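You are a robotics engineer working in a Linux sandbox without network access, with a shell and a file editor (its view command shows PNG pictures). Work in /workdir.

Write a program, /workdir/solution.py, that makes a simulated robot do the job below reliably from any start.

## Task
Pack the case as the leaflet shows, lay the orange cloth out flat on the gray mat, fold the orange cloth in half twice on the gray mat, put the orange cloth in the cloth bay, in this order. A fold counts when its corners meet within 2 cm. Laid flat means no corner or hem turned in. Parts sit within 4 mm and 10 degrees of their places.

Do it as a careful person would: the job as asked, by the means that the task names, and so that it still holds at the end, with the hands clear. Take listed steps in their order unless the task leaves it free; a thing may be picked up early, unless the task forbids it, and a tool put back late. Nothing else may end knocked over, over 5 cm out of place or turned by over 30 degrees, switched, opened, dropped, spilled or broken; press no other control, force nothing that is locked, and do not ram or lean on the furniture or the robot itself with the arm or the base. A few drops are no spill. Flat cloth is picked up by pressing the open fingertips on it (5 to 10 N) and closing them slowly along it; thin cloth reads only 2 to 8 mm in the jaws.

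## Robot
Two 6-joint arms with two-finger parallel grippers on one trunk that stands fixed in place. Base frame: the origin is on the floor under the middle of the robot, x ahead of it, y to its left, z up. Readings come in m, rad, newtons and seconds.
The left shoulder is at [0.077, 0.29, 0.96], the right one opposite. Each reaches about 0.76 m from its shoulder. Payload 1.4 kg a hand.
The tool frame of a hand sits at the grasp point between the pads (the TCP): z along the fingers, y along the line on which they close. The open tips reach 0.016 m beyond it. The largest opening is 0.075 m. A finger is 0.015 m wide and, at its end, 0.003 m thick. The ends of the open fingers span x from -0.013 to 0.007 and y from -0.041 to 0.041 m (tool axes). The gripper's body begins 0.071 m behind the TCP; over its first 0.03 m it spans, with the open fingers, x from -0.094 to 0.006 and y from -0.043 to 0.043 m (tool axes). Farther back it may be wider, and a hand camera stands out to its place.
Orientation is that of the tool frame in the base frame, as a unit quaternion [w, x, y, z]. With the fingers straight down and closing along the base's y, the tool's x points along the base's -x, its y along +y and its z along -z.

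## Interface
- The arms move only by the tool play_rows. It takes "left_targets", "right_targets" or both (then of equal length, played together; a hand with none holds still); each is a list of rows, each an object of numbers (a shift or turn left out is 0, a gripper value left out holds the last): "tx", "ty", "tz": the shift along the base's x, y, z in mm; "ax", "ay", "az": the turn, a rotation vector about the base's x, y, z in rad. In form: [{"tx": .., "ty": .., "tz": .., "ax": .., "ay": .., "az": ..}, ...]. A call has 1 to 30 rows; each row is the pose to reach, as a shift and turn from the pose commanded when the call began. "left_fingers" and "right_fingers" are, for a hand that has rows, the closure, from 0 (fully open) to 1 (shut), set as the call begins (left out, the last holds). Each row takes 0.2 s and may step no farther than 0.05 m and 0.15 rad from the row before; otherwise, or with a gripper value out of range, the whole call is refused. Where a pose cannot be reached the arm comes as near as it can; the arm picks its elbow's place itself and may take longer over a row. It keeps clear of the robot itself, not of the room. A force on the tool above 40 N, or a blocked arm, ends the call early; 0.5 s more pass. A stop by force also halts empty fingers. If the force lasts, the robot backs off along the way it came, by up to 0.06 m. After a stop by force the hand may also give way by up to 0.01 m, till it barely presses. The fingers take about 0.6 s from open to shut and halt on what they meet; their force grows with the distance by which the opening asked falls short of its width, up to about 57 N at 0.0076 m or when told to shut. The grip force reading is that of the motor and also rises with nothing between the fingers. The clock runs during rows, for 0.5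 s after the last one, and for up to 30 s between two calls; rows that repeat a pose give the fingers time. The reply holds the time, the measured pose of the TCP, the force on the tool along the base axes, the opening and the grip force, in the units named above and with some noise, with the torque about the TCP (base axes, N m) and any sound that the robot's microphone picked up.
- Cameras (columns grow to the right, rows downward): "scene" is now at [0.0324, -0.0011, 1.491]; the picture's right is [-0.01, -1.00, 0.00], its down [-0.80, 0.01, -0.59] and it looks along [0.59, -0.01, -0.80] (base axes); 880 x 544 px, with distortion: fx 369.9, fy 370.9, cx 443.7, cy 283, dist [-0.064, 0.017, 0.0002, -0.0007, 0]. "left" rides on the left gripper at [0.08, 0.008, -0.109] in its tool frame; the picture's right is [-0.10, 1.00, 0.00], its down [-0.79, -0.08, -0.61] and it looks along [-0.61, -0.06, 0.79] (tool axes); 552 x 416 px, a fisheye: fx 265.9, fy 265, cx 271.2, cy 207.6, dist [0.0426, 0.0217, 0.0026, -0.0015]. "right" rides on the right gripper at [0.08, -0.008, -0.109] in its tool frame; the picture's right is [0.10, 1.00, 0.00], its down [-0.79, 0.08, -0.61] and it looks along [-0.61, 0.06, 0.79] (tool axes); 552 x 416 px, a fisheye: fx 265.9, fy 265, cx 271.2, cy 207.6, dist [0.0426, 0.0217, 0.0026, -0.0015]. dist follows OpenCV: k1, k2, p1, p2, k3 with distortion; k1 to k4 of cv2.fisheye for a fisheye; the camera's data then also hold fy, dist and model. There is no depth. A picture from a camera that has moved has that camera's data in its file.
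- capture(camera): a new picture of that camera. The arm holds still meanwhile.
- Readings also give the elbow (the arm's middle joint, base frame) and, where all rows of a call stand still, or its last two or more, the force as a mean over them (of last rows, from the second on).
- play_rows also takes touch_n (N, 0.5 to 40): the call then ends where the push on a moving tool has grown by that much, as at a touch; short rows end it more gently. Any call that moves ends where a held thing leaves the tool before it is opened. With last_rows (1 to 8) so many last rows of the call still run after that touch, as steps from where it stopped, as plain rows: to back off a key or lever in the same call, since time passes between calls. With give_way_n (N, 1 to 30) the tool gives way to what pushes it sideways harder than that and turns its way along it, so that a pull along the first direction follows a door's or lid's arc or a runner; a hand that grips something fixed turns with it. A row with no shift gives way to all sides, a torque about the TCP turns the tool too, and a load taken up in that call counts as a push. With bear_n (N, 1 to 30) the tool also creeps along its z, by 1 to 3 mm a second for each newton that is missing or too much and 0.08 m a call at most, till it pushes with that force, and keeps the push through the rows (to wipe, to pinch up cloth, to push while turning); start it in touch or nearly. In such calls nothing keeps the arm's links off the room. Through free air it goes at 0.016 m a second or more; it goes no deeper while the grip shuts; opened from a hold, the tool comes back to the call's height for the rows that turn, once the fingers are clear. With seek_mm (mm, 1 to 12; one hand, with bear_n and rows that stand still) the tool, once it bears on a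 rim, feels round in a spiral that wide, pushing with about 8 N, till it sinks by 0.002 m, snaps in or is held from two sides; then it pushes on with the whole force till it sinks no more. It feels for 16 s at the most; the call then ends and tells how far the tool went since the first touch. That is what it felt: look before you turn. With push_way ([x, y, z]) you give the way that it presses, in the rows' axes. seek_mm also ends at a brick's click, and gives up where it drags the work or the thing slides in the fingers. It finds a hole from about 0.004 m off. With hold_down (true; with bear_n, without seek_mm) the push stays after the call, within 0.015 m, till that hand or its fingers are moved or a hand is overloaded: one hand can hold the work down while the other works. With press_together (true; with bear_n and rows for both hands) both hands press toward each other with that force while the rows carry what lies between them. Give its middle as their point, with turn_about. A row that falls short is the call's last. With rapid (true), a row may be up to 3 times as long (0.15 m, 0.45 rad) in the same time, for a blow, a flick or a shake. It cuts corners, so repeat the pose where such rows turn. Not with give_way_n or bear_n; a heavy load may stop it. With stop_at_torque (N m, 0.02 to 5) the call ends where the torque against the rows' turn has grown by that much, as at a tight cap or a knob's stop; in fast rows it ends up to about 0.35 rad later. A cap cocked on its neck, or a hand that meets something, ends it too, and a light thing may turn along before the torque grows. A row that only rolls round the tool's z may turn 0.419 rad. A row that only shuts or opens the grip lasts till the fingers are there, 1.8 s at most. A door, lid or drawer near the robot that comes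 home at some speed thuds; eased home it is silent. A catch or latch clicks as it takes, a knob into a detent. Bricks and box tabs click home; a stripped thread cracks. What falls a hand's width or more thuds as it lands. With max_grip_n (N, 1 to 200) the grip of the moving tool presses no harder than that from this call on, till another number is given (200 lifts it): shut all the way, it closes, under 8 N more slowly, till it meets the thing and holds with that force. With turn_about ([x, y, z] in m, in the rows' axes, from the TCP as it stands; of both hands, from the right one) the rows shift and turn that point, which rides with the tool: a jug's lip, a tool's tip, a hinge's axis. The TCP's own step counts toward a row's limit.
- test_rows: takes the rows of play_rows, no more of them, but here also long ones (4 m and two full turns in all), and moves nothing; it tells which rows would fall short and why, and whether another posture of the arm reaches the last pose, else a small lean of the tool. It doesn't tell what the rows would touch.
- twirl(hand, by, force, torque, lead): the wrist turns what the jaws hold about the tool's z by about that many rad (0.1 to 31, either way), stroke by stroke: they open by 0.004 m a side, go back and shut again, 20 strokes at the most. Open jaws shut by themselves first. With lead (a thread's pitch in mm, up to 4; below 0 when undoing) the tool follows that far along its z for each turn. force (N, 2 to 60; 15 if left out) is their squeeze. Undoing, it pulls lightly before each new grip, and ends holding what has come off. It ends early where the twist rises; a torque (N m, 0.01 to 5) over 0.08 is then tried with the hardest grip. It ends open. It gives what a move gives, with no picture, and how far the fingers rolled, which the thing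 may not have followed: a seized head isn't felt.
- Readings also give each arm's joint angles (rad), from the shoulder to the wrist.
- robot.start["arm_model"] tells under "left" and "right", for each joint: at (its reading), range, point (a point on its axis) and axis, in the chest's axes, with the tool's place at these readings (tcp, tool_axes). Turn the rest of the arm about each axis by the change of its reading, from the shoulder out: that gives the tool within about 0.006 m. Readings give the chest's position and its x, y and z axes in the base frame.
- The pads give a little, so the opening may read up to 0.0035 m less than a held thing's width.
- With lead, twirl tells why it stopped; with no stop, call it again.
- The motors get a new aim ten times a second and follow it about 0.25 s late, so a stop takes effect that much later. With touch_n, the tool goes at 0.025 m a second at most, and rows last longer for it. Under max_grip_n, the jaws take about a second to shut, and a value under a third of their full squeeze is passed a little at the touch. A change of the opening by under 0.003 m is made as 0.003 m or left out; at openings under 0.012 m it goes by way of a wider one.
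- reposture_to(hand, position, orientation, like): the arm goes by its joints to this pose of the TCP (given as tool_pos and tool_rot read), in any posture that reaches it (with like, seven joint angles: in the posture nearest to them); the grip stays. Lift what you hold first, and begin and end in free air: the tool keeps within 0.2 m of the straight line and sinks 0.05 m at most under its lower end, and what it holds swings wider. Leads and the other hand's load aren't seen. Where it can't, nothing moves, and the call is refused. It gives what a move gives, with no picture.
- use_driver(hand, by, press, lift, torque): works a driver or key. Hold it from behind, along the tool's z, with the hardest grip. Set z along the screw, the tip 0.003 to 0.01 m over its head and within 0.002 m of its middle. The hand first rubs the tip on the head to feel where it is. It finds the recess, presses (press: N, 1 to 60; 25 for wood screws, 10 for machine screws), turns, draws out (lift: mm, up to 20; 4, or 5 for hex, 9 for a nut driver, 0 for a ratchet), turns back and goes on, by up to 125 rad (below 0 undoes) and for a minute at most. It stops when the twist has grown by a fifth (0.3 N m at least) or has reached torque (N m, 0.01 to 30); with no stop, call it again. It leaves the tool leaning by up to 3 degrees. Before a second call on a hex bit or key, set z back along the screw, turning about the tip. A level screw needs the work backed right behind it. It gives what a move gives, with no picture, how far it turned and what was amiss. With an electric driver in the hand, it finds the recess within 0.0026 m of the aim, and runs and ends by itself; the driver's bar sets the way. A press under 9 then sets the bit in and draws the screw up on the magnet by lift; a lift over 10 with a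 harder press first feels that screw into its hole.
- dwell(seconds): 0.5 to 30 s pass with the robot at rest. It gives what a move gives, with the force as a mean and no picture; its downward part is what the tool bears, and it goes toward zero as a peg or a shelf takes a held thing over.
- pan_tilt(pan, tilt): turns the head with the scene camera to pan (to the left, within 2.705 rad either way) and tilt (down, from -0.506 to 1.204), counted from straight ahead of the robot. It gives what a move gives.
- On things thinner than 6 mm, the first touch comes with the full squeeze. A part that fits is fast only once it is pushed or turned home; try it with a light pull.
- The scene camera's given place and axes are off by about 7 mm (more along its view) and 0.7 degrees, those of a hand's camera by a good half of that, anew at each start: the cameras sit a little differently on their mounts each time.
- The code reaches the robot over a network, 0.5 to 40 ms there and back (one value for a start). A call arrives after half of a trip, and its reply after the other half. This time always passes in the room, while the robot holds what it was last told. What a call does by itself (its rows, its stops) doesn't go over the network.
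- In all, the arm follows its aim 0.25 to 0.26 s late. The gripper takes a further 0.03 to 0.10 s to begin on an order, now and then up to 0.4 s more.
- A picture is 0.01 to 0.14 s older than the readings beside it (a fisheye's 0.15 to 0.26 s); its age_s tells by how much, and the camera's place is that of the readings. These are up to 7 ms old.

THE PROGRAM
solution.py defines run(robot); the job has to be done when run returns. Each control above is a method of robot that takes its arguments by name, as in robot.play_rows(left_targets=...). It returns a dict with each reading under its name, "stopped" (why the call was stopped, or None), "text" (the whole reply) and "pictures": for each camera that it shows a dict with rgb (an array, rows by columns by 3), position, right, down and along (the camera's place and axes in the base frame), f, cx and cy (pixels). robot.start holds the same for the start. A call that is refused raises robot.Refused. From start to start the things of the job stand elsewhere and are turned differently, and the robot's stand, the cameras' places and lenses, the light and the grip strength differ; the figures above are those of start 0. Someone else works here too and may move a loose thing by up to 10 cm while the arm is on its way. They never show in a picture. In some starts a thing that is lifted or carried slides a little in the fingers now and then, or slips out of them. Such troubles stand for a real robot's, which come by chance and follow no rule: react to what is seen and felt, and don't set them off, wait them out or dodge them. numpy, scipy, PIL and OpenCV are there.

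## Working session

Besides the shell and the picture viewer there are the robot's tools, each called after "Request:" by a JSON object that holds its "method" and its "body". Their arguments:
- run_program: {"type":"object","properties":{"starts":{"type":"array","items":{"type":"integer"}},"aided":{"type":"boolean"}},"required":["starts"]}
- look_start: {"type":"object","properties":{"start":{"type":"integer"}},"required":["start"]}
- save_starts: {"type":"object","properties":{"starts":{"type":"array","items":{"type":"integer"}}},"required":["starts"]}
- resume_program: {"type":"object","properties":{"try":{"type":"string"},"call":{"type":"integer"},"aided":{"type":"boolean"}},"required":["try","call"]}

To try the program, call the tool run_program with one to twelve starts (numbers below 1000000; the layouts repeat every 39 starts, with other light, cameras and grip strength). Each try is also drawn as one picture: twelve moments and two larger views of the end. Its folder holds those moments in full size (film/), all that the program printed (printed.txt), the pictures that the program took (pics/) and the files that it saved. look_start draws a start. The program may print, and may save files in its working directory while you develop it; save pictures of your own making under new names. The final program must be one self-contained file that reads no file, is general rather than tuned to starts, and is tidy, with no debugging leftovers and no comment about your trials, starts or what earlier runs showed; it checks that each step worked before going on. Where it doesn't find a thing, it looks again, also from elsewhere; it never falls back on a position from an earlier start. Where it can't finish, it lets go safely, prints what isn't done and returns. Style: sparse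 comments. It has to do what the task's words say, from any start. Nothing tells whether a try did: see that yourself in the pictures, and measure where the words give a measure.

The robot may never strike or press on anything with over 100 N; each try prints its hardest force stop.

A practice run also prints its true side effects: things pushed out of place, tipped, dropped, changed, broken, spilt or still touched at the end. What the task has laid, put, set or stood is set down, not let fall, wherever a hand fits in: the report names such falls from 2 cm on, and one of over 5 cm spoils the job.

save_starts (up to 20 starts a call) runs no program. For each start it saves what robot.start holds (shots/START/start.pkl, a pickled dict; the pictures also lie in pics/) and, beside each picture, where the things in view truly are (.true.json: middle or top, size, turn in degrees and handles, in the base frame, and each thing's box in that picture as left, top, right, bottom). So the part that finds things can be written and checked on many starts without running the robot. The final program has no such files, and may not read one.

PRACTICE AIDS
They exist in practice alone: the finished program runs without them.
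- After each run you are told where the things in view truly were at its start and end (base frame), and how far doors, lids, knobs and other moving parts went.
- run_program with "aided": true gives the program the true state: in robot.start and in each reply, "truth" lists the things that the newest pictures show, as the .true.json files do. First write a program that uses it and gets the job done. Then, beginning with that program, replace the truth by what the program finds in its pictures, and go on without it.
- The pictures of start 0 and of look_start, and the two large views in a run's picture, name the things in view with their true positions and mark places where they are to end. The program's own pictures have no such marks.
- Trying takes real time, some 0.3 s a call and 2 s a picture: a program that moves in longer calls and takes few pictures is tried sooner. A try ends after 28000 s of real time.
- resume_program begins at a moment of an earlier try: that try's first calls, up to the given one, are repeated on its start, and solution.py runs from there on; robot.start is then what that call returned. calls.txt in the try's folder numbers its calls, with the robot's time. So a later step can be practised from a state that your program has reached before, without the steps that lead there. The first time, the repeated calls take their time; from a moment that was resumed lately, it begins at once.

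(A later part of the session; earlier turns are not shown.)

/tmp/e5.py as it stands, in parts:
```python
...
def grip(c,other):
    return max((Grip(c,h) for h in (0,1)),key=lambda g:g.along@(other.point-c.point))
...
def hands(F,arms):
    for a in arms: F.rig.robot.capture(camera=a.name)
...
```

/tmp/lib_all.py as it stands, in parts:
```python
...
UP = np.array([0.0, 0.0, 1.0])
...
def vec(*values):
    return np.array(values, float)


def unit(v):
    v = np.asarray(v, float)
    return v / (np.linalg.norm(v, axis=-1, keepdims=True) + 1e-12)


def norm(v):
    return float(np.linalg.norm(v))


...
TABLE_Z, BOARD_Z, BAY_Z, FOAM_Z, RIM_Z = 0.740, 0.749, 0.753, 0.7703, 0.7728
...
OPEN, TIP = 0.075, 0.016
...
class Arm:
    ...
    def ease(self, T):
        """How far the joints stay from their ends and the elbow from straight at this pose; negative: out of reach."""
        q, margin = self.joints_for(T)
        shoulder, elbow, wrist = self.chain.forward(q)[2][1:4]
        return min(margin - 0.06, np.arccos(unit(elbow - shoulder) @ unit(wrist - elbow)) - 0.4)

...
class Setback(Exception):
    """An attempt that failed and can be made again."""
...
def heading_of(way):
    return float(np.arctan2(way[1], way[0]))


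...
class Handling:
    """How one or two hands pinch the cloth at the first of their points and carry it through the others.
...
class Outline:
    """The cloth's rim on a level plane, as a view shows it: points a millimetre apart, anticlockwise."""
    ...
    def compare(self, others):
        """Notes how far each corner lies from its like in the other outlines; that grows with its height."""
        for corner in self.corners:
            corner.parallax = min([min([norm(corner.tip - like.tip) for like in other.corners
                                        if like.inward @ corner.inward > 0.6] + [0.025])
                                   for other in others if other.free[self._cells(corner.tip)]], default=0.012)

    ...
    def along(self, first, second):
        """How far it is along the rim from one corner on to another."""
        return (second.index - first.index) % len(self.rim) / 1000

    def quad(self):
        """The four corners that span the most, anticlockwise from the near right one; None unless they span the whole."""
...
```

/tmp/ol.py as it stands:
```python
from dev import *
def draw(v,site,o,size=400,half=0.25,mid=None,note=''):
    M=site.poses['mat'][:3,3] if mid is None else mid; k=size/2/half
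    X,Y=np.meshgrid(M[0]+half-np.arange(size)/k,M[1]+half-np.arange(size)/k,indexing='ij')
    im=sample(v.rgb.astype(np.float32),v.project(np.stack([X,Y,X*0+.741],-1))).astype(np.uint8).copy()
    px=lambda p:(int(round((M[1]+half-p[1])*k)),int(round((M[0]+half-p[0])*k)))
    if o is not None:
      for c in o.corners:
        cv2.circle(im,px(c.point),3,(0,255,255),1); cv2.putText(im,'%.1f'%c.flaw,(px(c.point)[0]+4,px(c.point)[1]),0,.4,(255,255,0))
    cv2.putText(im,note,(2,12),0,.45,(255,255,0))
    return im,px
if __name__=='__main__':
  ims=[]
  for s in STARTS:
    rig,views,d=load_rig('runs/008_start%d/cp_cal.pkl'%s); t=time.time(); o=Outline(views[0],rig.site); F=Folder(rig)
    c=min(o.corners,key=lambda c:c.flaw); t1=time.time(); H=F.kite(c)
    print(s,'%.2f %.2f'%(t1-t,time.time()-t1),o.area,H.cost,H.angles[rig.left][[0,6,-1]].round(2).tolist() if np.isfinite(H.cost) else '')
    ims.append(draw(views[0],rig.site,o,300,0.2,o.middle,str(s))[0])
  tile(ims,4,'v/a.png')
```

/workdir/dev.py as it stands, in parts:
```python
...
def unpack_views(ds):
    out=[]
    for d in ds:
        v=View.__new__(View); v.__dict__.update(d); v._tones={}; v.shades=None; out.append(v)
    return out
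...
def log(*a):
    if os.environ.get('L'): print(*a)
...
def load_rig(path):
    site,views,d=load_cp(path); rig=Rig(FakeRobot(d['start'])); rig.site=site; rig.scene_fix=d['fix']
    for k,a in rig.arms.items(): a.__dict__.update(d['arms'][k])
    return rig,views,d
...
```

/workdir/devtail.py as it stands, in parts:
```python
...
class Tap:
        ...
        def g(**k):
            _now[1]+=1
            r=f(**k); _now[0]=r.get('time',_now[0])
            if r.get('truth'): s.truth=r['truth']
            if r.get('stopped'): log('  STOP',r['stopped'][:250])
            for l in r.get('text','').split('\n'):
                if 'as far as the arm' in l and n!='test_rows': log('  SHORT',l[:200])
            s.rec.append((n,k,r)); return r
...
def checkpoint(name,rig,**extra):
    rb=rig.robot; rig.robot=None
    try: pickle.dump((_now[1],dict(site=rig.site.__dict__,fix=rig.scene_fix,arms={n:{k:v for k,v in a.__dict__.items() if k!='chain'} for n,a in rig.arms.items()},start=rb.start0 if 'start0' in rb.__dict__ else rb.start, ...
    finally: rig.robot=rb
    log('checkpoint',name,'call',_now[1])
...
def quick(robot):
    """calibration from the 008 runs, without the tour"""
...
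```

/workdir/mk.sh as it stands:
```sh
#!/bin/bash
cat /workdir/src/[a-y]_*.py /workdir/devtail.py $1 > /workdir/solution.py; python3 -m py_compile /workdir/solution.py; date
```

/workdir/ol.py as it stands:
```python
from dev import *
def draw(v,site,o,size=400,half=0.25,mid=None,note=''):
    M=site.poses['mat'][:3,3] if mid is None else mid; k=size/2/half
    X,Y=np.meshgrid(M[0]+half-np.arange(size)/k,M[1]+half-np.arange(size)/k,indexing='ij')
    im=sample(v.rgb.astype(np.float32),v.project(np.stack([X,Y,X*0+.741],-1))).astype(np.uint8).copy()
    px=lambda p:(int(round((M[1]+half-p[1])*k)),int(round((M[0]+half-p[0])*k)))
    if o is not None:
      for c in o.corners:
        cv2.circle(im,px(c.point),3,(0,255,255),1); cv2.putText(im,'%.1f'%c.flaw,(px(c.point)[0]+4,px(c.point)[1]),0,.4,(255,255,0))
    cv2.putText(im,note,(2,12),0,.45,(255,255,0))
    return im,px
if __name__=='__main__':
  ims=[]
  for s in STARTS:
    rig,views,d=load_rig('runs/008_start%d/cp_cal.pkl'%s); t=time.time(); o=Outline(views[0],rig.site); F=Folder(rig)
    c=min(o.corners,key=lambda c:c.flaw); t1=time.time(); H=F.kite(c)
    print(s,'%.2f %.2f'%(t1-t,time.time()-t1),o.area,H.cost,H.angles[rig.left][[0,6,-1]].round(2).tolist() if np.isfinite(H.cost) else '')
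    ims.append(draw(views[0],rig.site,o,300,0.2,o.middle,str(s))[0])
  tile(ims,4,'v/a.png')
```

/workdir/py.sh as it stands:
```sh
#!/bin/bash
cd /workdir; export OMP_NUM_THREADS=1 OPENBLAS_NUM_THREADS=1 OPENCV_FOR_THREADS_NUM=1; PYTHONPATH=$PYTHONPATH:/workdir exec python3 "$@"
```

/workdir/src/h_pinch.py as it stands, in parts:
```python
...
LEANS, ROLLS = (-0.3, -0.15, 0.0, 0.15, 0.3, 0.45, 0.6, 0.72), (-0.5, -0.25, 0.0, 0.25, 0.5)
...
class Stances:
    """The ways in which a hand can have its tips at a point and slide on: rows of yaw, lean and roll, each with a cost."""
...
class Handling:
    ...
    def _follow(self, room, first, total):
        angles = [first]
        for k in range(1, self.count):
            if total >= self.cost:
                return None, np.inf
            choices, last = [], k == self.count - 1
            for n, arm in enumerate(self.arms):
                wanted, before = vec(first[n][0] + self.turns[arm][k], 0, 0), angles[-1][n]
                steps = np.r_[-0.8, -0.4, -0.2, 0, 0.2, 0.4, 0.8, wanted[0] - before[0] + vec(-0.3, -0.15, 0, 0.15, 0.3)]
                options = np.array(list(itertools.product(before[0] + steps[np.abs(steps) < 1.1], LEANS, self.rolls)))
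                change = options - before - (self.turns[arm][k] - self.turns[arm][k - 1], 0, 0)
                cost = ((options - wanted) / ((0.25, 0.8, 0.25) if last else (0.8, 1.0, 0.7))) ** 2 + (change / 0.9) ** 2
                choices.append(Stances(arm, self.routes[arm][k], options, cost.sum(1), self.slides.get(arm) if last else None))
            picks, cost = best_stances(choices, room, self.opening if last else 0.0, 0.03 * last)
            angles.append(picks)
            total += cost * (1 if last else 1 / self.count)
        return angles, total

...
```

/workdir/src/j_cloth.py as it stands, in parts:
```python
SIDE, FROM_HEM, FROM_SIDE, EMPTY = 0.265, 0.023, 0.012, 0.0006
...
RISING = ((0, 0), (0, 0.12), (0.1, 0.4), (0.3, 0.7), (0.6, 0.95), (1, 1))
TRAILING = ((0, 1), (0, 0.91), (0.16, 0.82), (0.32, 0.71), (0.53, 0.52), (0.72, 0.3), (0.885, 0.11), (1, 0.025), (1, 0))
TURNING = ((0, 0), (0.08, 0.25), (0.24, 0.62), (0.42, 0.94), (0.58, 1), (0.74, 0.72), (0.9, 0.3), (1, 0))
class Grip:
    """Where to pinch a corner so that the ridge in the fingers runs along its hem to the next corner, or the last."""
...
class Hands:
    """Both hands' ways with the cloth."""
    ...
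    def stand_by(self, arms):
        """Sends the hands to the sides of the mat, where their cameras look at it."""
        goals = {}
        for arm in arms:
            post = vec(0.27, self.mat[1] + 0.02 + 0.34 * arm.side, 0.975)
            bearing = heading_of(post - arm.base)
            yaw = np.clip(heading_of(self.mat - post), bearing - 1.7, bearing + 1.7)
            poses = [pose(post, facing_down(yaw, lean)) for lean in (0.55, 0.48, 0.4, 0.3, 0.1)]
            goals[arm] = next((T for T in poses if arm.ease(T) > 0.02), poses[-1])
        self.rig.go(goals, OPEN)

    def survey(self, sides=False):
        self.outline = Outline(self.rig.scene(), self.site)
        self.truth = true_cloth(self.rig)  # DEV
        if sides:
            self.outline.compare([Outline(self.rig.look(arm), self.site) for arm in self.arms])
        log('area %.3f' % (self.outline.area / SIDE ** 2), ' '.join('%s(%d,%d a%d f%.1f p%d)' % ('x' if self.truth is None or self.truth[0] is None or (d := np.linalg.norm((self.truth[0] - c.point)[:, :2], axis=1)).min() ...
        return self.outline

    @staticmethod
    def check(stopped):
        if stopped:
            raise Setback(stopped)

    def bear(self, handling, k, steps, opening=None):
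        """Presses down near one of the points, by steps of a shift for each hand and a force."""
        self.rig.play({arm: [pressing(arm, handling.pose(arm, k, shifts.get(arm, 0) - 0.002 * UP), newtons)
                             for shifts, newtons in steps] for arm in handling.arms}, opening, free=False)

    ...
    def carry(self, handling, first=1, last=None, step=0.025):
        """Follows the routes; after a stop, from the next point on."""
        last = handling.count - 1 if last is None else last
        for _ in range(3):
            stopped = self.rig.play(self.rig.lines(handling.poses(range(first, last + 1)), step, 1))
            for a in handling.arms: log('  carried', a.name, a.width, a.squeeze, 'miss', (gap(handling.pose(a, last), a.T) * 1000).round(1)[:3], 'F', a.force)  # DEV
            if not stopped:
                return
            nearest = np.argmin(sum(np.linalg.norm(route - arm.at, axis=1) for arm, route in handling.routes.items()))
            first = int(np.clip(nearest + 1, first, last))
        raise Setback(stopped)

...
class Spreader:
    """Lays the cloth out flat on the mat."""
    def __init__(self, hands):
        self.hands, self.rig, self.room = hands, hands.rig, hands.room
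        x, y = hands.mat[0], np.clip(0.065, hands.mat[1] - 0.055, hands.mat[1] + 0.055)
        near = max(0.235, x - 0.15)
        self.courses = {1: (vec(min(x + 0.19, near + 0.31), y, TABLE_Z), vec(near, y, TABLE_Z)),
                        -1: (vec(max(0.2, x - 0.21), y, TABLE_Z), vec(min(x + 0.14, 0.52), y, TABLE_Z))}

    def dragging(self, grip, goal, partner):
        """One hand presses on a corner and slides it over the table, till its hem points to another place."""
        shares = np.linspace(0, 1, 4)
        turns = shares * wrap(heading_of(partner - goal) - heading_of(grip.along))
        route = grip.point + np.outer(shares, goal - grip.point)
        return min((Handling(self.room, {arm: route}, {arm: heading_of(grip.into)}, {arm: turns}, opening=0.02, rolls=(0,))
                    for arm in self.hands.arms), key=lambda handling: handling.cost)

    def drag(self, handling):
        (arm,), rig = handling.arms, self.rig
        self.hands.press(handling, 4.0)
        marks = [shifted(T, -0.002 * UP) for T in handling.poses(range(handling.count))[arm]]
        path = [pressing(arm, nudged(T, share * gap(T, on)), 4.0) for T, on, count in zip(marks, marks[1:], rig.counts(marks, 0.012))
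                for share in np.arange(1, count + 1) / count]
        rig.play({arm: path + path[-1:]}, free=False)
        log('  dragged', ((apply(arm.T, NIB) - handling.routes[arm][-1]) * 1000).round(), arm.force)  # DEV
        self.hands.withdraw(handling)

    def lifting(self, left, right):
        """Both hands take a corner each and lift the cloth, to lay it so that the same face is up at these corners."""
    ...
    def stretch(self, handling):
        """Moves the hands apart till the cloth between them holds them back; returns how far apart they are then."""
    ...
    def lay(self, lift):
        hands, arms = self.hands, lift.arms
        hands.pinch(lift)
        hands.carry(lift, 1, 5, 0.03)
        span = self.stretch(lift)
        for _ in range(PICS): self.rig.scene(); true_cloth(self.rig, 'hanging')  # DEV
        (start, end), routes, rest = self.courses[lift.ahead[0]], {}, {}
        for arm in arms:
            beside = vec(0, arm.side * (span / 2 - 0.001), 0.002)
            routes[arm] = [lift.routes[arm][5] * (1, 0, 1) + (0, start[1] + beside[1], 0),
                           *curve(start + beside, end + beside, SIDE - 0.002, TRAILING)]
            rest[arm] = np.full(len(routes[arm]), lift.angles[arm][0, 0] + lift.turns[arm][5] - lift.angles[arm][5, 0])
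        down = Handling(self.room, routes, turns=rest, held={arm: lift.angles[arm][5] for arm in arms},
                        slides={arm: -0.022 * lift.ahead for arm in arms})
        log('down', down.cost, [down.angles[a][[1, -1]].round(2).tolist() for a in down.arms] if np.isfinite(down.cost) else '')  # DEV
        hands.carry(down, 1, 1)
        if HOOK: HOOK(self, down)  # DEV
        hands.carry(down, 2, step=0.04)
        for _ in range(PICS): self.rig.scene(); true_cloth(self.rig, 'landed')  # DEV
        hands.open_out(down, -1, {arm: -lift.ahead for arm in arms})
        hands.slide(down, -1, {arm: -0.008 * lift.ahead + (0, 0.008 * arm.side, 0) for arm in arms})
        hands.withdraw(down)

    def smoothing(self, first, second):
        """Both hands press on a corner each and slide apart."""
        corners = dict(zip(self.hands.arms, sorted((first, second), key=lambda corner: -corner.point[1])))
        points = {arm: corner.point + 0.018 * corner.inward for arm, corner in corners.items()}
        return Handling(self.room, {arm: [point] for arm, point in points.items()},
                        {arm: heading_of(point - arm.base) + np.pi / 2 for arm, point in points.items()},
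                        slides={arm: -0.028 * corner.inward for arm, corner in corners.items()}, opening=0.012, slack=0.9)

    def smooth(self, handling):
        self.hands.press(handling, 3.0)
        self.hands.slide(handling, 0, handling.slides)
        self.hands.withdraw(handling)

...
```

View /workdir/v/a.png

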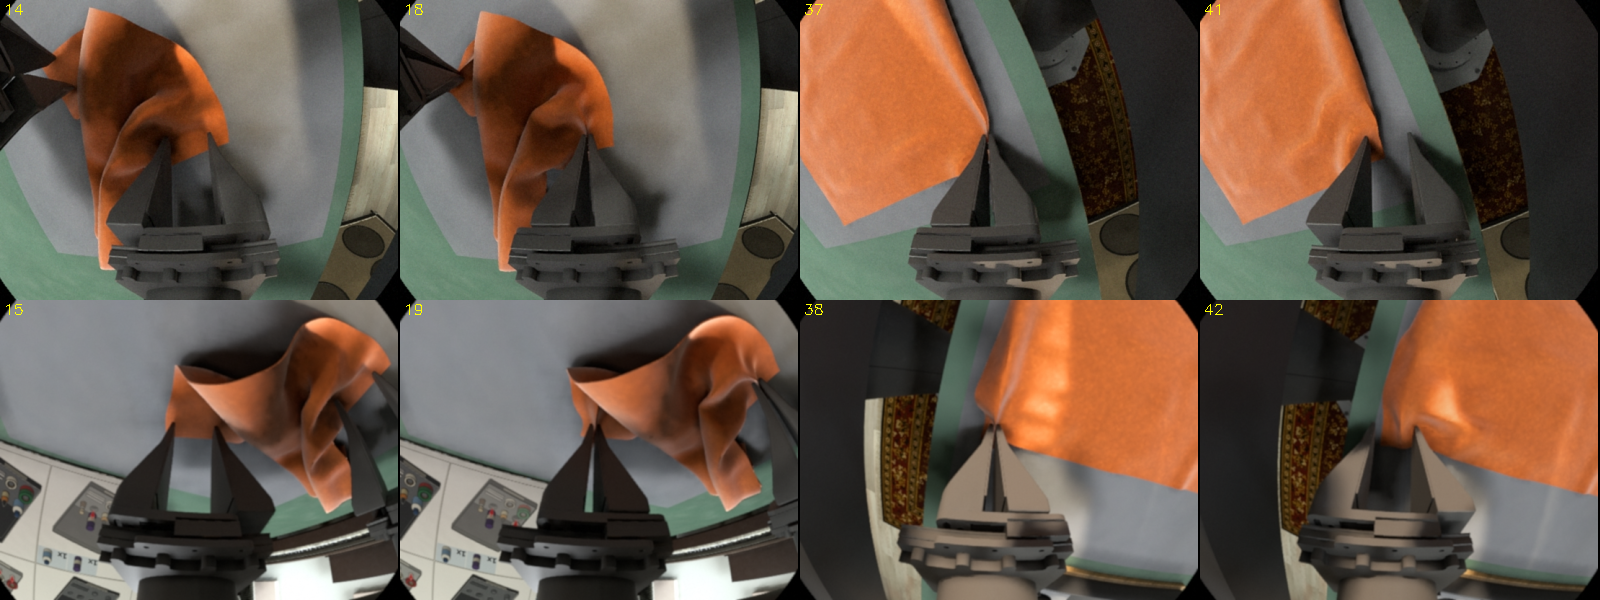

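```bash
cd /workdir && for s in 0 7 11 19 33 1 14 8; do echo == $s; grep -E "area|pairs|lift|DO " runs/031_start$s/log.txt | head -14 | sed 's/  */ /g; s/, /,/g; s/\[[0-9]* [0-9]*s\] //' | tr '\n' ' ' | sed 's/area/\narea/g; s/000*\( \|$\)/ /g' | head -3 | cut -c1-420; echo; done
```

```text
== 0

area 0.277 2(94,8 a69 f1.8 p23) x(77,197 a84 f1.5 p25) x(13,215 a72 f3.5 p25) 3(-62,111 a102 f0.9 p1) [188 190 66 128] pairs [(6.1,3,0),(6.4,1,3),(9.7,0,3)] lift 4.9406 lift inf lift inf lift inf DO lay 7.6178 
area 0.938 x(-161,-177 a116 f1.5 p1) 1(67,-168 a97 f0.6 p5) 0(81,83 a83 f0.5 p5) 3(-180,84 a91 f0.6 p0) [228 252 262 262] 

== 7

area 0.277 x(22,-49 a126 f2.0 p8) 2(83,-30 a80 f1.1 p4) x(85,170 a89 f0.4 p25) 0(27,193 a57 f4.5 p22) x(2,119 a178 f40.7 p22) 3(-65,69 a97 f0.9 p0) [179 201 61 154] pairs [(2.5,5,1),(4.9,2,5),(5.1,5,0)] lift 4.2991 lift 66.2420 DO lay 3.8188 
area 0.892 2(-174,-108 a90 f0.4 p1) 1(73,-87 a101 f0.8 p1) 0(74,171 a81 f0.8 p2) x(-154,152 a96 f0.4 p3) [249 258 230 261] 

== 11

area 0.312 2(49,-1 a79 f1.2 p25) x(56,2 a97 f1.3 p25) 0(-1,226 a54 f3.9 p19) 3(-98,141 a94 f0.7 p1)  pairs [(5.6,3,0),(6.0,1,3),(8.8,2,3)] lift 4.4398 lift 10.6156 lift 5.8657 lift inf DO lay 6.8909 
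area 0.865 2(-133,-76 a73 f2.5 p3) 1(98,-71 a92 f0.4 p9) 0(117,181 a83 f0.5 p2) 3(-143,185 a86 f0.8 p0) [232 254 261 262] 

== 19

area 0.286 x(-23,-67 a108 f1.8 p6) 2(30,-15 a88 f0.5 p7) x(-11,162 a102 f1.4 p25) x(-64,172 a89 f0.7 p9) x(-90,50 a175 f32.7 p25) 3(-143,1 a91 f0.5 p3) [138 74 210 188] pairs [(1.7,1,3),(1.7,5,1),(2.5,3,5)] lift inf lift inf lift 5.1766 lift 4.7417 lift 0.7415 lift inf DO lay 2.7170 
area 0.816 x(-166,-170 a72 f1.5 p0) 2(67,-165 a84 f0.6 p2) 1(48,89 a98 f0.7 p3) x(-177,57 a119 f1.7 p23) [234 255 228 228] 

== 33

area 0.287 2(56,-8 a76 f1.7 p1) x(38,177 a70 f1.7 p25) x(-14,206 a47 f4.8 p25) x(-46,145 a135 f3.1 p25) 3(-106,76 a101 f0.8 p3) [183 186 60 158] pairs [(2.5,4,0),(6.2,1,4),(6.7,0,4)] lift 8.9349 lift 81.6225 DO drag 4.0170 
area 0.336 2(-17,-170 a83 f0.9 p1) x(83,92 a86 f1.0 p9) x(50,105 a130 f5.1 p3) x(-17,76 a102 f1.1 p5) 3(-76,12 a1 f0.7 p0)  pairs [(2.3,4,0),(2.4,1,4),(3.3,0,1)] lift 3.1163 lift inf lift 3.1232 lift inf DO lay 3.2319 

== 1

area 0.272 x(17,-18 a114 f1.4 p7) 2(61,26 a91 f0.5 p6) x(49,163 a156 f4.3 p25) x(48,210 a91 f0.9 p25) x(-12,217 a97 f2.2 p19) 0(-20,199 a109 f4.3 p2) 3(-97,78 a90 f0.4 p2) [150 230 61 161] pairs [(1.4,6,1),(3.7,6,0),(5.0,3,6)] lift 7.1645 lift 70.1621 DO drag 2.8887 
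area 0.306 2(-19,-158 a90 f0.3 p2) x(10,-137 a131 f2.3 p1) x(68,114 a90 f0.5 p4) 0(36,119 a121 f2.3 p6) 3(-93,-3 a86 f0.9 p2) [ 36 257 2 172] pairs [(1.6,2,4),(1.8,0,2),(2.7,4,0)] lift 2.6574 lift inf lift inf lift 0.4479 DO lay 1.9521 

== 14

area 0.283 x(-46,-112 a115 f1.6 p11) 2(4,-55 a85 f1.1 p6) x(5,101 a87 f1.3 p25) 0(-49,132 a56 f2.7 p21) 3(-162,7 a89 f0.6 p9) [219 63 168 167] pairs [(2.2,4,1),(5.0,4,0),(5.9,1,4)] lift 7.3971 lift 76.5564 DO drag 3.6769 
area 0.281 x(-116,-157 a143 f5.5 p8) 2(-79,-175 a97 f1.0 p1) x(35,52 a93 f0.7 p14) 0(8,65 a128 f4.0 p9) x(-19,55 a174 f15.8 p25) x(-44,39 a124 f4.9 p18) x(-63,-43 a147 f4.7 p25) 3(-142,-34 a88 f0.6 p11) [255 55 152 153] pairs [(3.5,1,2),(4.0,7,1),(4.7,2,7)] lift inf lift 0.6472 DO lay 3.6809 

== 8

area 0.233 x(-26,-65 a136 f5.6 p3) x(-7,-65 a110 f2.9 p24) 2(21,-19 a92 f0.6 p3) x(1,147 a96 f0.9 p25) 0(-48,169 a70 f2.1 p21) 3(-118,3 a96 f0.6 p1) [130 213 54 180] pairs [(2.2,5,2),(4.6,2,5),(5.3,3,5)] lift inf lift inf DO drag 3.7204 
area 0.263 2(-46,-174 a84 f0.5 p1) x(123,-55 a130 f2.5 p25) 0(126,-13 a111 f1.7 p2) x(96,1 a140 f3.4 p12) x(57,-4 a145 f5.1 p25) 1(27,-31 a157 f10.1 p25) 3(-17,-35 a102 f1.2 p15) x(-80,-132 a115 f3.2 p4)  pairs [(2.2,0,2),(4.8,2,0),(4.8,6,0)] lift inf lift 5.7648 DO drag 3.7398 
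```

```bash
cd /workdir && grep -n -A4 "def facing_down" src/a_geom.py; ./py.sh osheet.py v/a.png 6 260 031_start0:5,6,7 031_start11:5,6,7 031_start19:5,6,7 031_start8:18,19,20 031_start14:18,19,20 031_start1:18,19,20 2>&1 | tail -3
```

```text
77:def facing_down(yaw=0.0, lean=0.0):
78-    """Tool axes; a positive lean swings the fingertips away from the hand camera's side."""
79-    return rot_z(yaw) @ rot([0.0, -lean, 0.0]) @ DOWN
80-
81-
```

View /workdir/v/a.png

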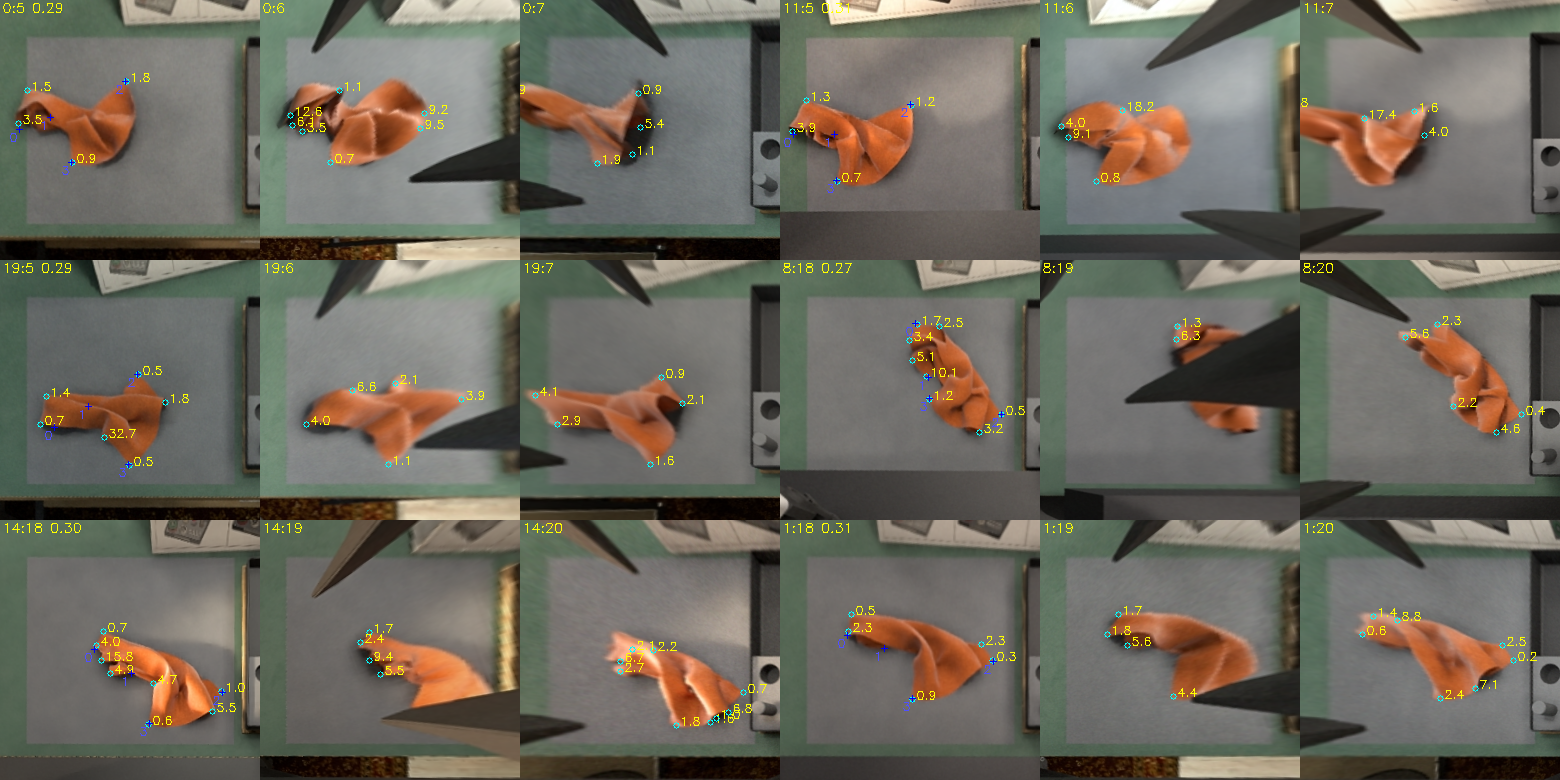

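```bash
cd /workdir && grep -h "change" runs/031_*/log.txt | awk '{printf "%s ",$NF}'; echo; python3 - <<'EOF'
s=open('src/j_cloth.py').read()
s=s.replace('''TRAILING = ((0, 1), (0, 0.91), (0.16, 0.82), (0.32, 0.71), (0.53, 0.52), (0.72, 0.3), (0.885, 0.11), (1, 0.025), (1, 0))''',
'''TRAILING = ((0, 1), (0, 0.91), (0.17, 0.82), (0.35, 0.71), (0.57, 0.53), (0.8, 0.32), (1.07, 0.11), (1.06, 0.08), (1, 0))''')
old=s[s.index('        goals = {}\n        for arm in arms:\n            post'):s.index('    def survey(self')]
new='''        grid = np.array(list(itertools.product((-0.9, -0.6, -0.3, 0, 0.3, 0.6, 0.9), (-0.3, -0.15, 0, 0.2), ROLLS)))
        cost = np.sum(((grid - (0, -0.3, 0)) / (0.6, 0.25, 0.7)) ** 2, 1)
        posts = [Stances(arm, vec(min(self.mat[0], 0.38), self.mat[1] + 0.02 + 0.32 * arm.side, 1.01),
                         grid - (arm.side * np.pi / 2, 0, 0), cost) for arm in arms]
        self.rig.go({post.arm: post.T[0] for post in posts}, OPEN)

'''
s=s.replace(old,new)
s=s.replace("near = max(0.235, x - 0.15)","near = max(0.26, x - 0.145)").replace("min(x + 0.19, near + 0.31)","min(x + 0.19, near + 0.3)").replace("vec(min(x + 0.14, 0.52), y, TABLE_Z))}","vec(min(x + 0.125, 0.51), y, TABLE_Z))}\n        self.drawn = None")
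s=s.replace('''        span = self.stretch(lift)
''','''        span = max(self.stretch(lift), 0.21)
''')
old=s[s.index('    @staticmethod\n    def pairs'):]
new='''    def pairs(self, outline):
        """Pairs of corners that may be the ends of one hem, the likeliest first, each with its doubt."""
        ranked = [(pair[0].doubt + pair[1].doubt + abs(outline.along(*pair) - 0.25) / 0.05
                   - (4 if self.drawn and norm(pair[self.drawn[0]].point - self.drawn[1]) < 0.05 else 0), *pair)
                  for pair in itertools.permutations(outline.corners, 2)
                  if 0.07 < norm(pair[0].point - pair[1].point) < 1.45 * SIDE]
        return sorted(ranked, key=lambda pair: pair[0])

    def rearrange(self, outline):
        """Lifts and lays the cloth by its likeliest hem, or first draws that hem within reach of both hands."""
        best, pairs = (np.inf, None), self.pairs(outline)[:4]
        log('pairs', [(round(float(d), 1), outline.corners.index(a), outline.corners.index(b)) for d, a, b in pairs])  # DEV
        for doubt, first, second in pairs:
            if doubt >= best[0]:
                break
            grips = Grip(first, True), Grip(second, False)
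            lift = min(self.lifting(*grips), self.lifting(*grips[::-1]), key=lambda handling: handling.cost)
            log('  lift', lift.cost)  # DEV
            options = [(doubt + 0.1 * lift.cost, self.lay, lift, None)]
            if lift.cost > 4 and outline.area < 0.6 * SIDE ** 2:
                k = int(np.argmin([grip.point[1] for grip in grips]))
                left = grips[1 - k].point
                goal = vec(np.clip(left[0] + 0.06, 0.3, 0.43), max(min(left[1] - 0.22, 0.02), self.hands.mat[1] - 0.16), TABLE_Z)
                if norm(goal - grips[k].point) > 0.05:
                    drag = self.dragging(grips[k], goal, left)
                    options.append((doubt + (1.2 if self.drawn else 0.4) + 0.02 * drag.cost, self.drag, drag, (k, goal)))
            best = min(best, *options, key=lambda option: option[0])
        if best[1] is None:
            raise Setback("no corner of the cloth is in reach")
        log('DO', best[1].__name__, best[0])  # DEV
        self.drawn = best[3]
        best[1](best[2])
'''
s=s.replace(old,new)
open('src/j_cloth.py','w').write(s)
s=open('src/h_pinch.py').read()
s=s.replace("((0.25, 0.8, 0.25) if last","((0.25, 0.8, 0.1) if last")
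open('src/h_pinch.py','w').write(s)
EOF
cat > /tmp/t1.py <<'EOF'
from dev import *
for s in (8,11,19,7):
    rig,views,d=load_rig('runs/008_start%d/cp_cal.pkl'%s); H=Hands(rig,[]); S=Spreader(H)
    def go(g,o):
        for a,T in g.items(): print(s,a.name,T[:3,3],'cam',(T@a.mount)[:3,3],'z',T[:3,2],'x',T[:3,0],a.ease(T))
    rig.go=go; H.stand_by(H.arms)
for s,c in ((8,18),(14,18),(1,18),(33,18),(0,5),(7,5),(11,5),(19,5)):
    rig,views,d=load_rig('runs/008_start%d/cp_cal.pkl'%s); H=Hands(rig,[]); S=Spreader(H); V=pickle.load(open('runs/031_start%d/views.pkl'%s,'rb')); vs=unpack_views([V[c],V[c+1],V[c+2]]); o=Outline(vs[0],rig.site); o.compare([Outline(v,rig.site) for v in vs[1:]]); t=time.time()
    print('==',s)
    if c>5: S.drawn=(1,min(o.corners,key=lambda c:c.point[1]).point)
    H.pinch=H.carry=H.open_out=H.slide=H.withdraw=lambda *a,**k:None; S.stretch=lambda h:0.24
    S.drag=(lambda h:print([h.angles[a][[0,-3,-1]].round(2).tolist() for a in h.arms])); S.rearrange(o)
EOF
L=1 ./py.sh /tmp/t1.py
```

```text
0.0778 0.0157 0.0658 0.0505 0.0429 0.0196 0.0903 0.1241 0.0642 0.1518 0.0256 0.0109 0.0296 0.0152 0.0443 0.0402 
8 left [0.3431 0.524  1.0248] cam [0.3095 0.5583 1.1479] z [ 0.1517  0.3467 -0.9256] x [-0.2823  0.9127  0.2955] 0.25236169161023986
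8 right [ 0.3407 -0.1083  1.0248] cam [ 0.3404 -0.1533  1.1525] z [ 0.321  -0.2004 -0.9256] x [ 0.2823 -0.9127  0.2955] 0.09297488492315048
11 left [0.3459 0.3224 1.0248] cam [0.3239 0.3684 1.1598] z [ 0.2474  0.2863 -0.9256] x [-0.      0.9553  0.2955] 0.25104262159981944
11 right [ 0.3459 -0.3096  1.0248] cam [ 0.3246 -0.3481  1.1488] z [ 0.2474 -0.2863 -0.9256] x [-0.     -0.9553  0.2955] 0.25642954159084935
19 left [0.38   0.4717 1.0252] cam [0.3897 0.5158 1.1511] z [-0.      0.2955 -0.9553] x [-0.      0.9553  0.2955] 0.111800990473993
19 right [ 0.3765 -0.1601  1.0248] cam [ 0.3591 -0.2067  1.1503] z [ 0.2474 -0.2863 -0.9256] x [-0.     -0.9553  0.2955] 0.04677291971830938
7 left [0.3765 0.3787 1.0248] cam [0.3632 0.4262 1.1538] z [ 0.2474  0.2863 -0.9256] x [-0.      0.9553  0.2955] 0.31367195724622504
7 right [ 0.3765 -0.2533  1.0248] cam [ 0.3558 -0.2957  1.1537] z [ 0.2474 -0.2863 -0.9256] x [-0.     -0.9553  0.2955] 0.17604387531724847
== 8
pairs [(0.8, 2, 0), (0.8, 6, 0), (2.2, 0, 2), (2.9, 3, 0)]
  lift 0.5743151543376451
  lift 4.066851280730062
DO lay 0.8172743133203089
down 0.37021474872085414 [[[1.72, -0.15, 0.25], [1.57, 0.0, 0.0]], [[1.42, 0.72, 0.25], [1.57, 0.15, 0.0]]]
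== 14
pairs [(0.0, 7, 1), (3.5, 1, 2), (3.7, 2, 1), (4.7, 2, 7)]
  lift 2.691927992427847
DO lay 0.3081078309462826
down 0.37455372615417454 [[[1.62, -0.3, 0.25], [1.47, -0.15, 0.0]], [[1.36, 0.72, 0.25], [1.47, 0.15, 0.0]]]
== 1
pairs [(-1.3, 4, 0), (-0.1, 4, 1), (0.6, 2, 0), (1.6, 2, 4)]
  lift 1.5233938661915563
DO lay -1.1248470184396597
down 0.3625448596499448 [[[1.62, -0.3, 0.25], [1.47, -0.15, 0.0]], [[1.42, 0.72, 0.25], [1.57, 0.15, 0.0]]]
== 33
pairs [(-1.7, 4, 0), (0.1, 3, 0), (2.4, 1, 4), (2.8, 1, 0)]
  lift 0.9620146864981148
DO lay -1.606760612493126
down 0.35458054809646034 [[[1.57, -0.3, 0.25], [1.57, -0.15, 0.0]], [[1.49, 0.72, 0.25], [1.57, 0.15, 0.0]]]
== 0
pairs [(6.1, 3, 0), (6.4, 1, 3), (9.7, 0, 3), (9.7, 2, 3)]
  lift 4.916028361307603
  lift inf
DO <lambda> 6.5369903282830855
[[[0.47, 0.15, 0.0], [-0.18, 0.15, 0.0], [-1.48, 0.0, 0.0]]]
== 7
pairs [(2.5, 5, 1), (4.9, 2, 5), (5.1, 5, 0), (5.8, 1, 2)]
  lift 4.21677712873411
DO <lambda> 2.932253049182476
[[[0.43, 0.3, 0.0], [-0.15, 0.15, 0.0], [-1.3, 0.0, 0.0]]]
== 11
pairs [(5.6, 3, 0), (6.0, 1, 3), (8.8, 2, 3), (9.3, 0, 3)]
  lift 2.3515847212731584
DO lay 5.794111248392493
down 0.7032448133347446 [[[1.37, -0.3, 0.25], [1.67, -0.15, 0.0]], [[-1.18, -0.3, 0.0], [-1.57, -0.15, 0.0]]]
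== 19
pairs [(1.7, 1, 3), (1.7, 5, 1), (2.5, 3, 5), (4.4, 0, 3)]
  lift inf
  lift 4.538741081982909
DO <lambda> 2.0663882412401415
[[[-0.78, 0.0, 0.0], [-0.99, 0.0, 0.0], [-1.4, 0.0, 0.0]]]
```

```bash
cd /workdir && python3 - <<'EOF'
s=open('src/j_cloth.py').read()
old=s[s.index('        return min((Handling(self.room, {arm: route}, {arm: heading_of(grip.into)}'):s.index('    def drag(self')]
new='''        return min((Handling(self.room, {arm: route}, {arm: heading_of(route[1] - arm.base) - turns[-1] / 2 + np.pi / 2},
                             {arm: turns}, opening=0.014, slack=0.6, rolls=(0,)) for arm in self.hands.arms),
                   key=lambda handling: handling.cost)

'''
s=s.replace(old,new)
s=s.replace("route = grip.point + np.outer(shares, goal - grip.point)","route = np.linspace(grip.point + 0.005 * (grip.along - grip.into), goal, 4)")
s=s.replace("abs(outline.along(*pair) - 0.25) / 0.05\n","abs(outline.along(*pair) - 0.25) / 0.035\n")
old=s[s.index('    def smoothing(self'):s.index('    def smooth(self')]
new='''    def smoothing(self, first, second, run=0.02):
        """Both hands press on the corners of one side, and slide apart and outward."""
        along = unit(second.point - first.point)
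        pulls = [(first, run * np.cross(along, UP) - 0.008 * along), (second, run * np.cross(along, UP) + 0.008 * along)]
        pulls = dict(zip(self.hands.arms, sorted(pulls, key=lambda pull: -pull[0].point[1])))
        points = {arm: corner.point + 0.018 * corner.inward for arm, (corner, _) in pulls.items()}
        return Handling(self.room, {arm: [point] for arm, point in points.items()},
                        {arm: heading_of(point - arm.base) + np.pi / 2 for arm, point in points.items()},
                        slides={arm: slide for arm, (_, slide) in pulls.items()}, opening=0.012, slack=0.9)

'''
s=s.replace(old,new)
s=s.replace('''        last = handling.count - 1 if last is None else last
''','''        last = handling.count - 1 if last is None else last
        self.check(not np.isfinite(handling.cost) and "the way is out of reach")
''')
open('src/j_cloth.py','w').write(s)
EOF
cat > /tmp/x.py <<'EOF'
PICS=1
def experiment(robot):
    global HOOK
    rig=quick(robot); H=Hands(rig,[]); S=Spreader(H); H.stand_by(H.arms); lays=[]
    def HOOK(S,down):
        lays.append(1); checkpoint('hang%d'%len(lays),rig,down={k:({a.name:x for a,x in v.items()} if isinstance(v,dict) else v) for k,v in down.__dict__.items() if k!='arms'})
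    for n in range(4):
      try:
        o=H.survey(True); q=o.quad()
        if q and lays and o.area>0.78*SIDE**2:
            checkpoint('laid',rig); S.smooth(S.smoothing(q[1],q[2])); H.survey(True); checkpoint('smooth',rig); return
        S.rearrange(o)
      except Setback as e: log('SETBACK',e); H.stand_by(H.arms)
    H.survey(True)
EOF
./mk.sh /tmp/x.py
```

```text
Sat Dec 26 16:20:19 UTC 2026
```

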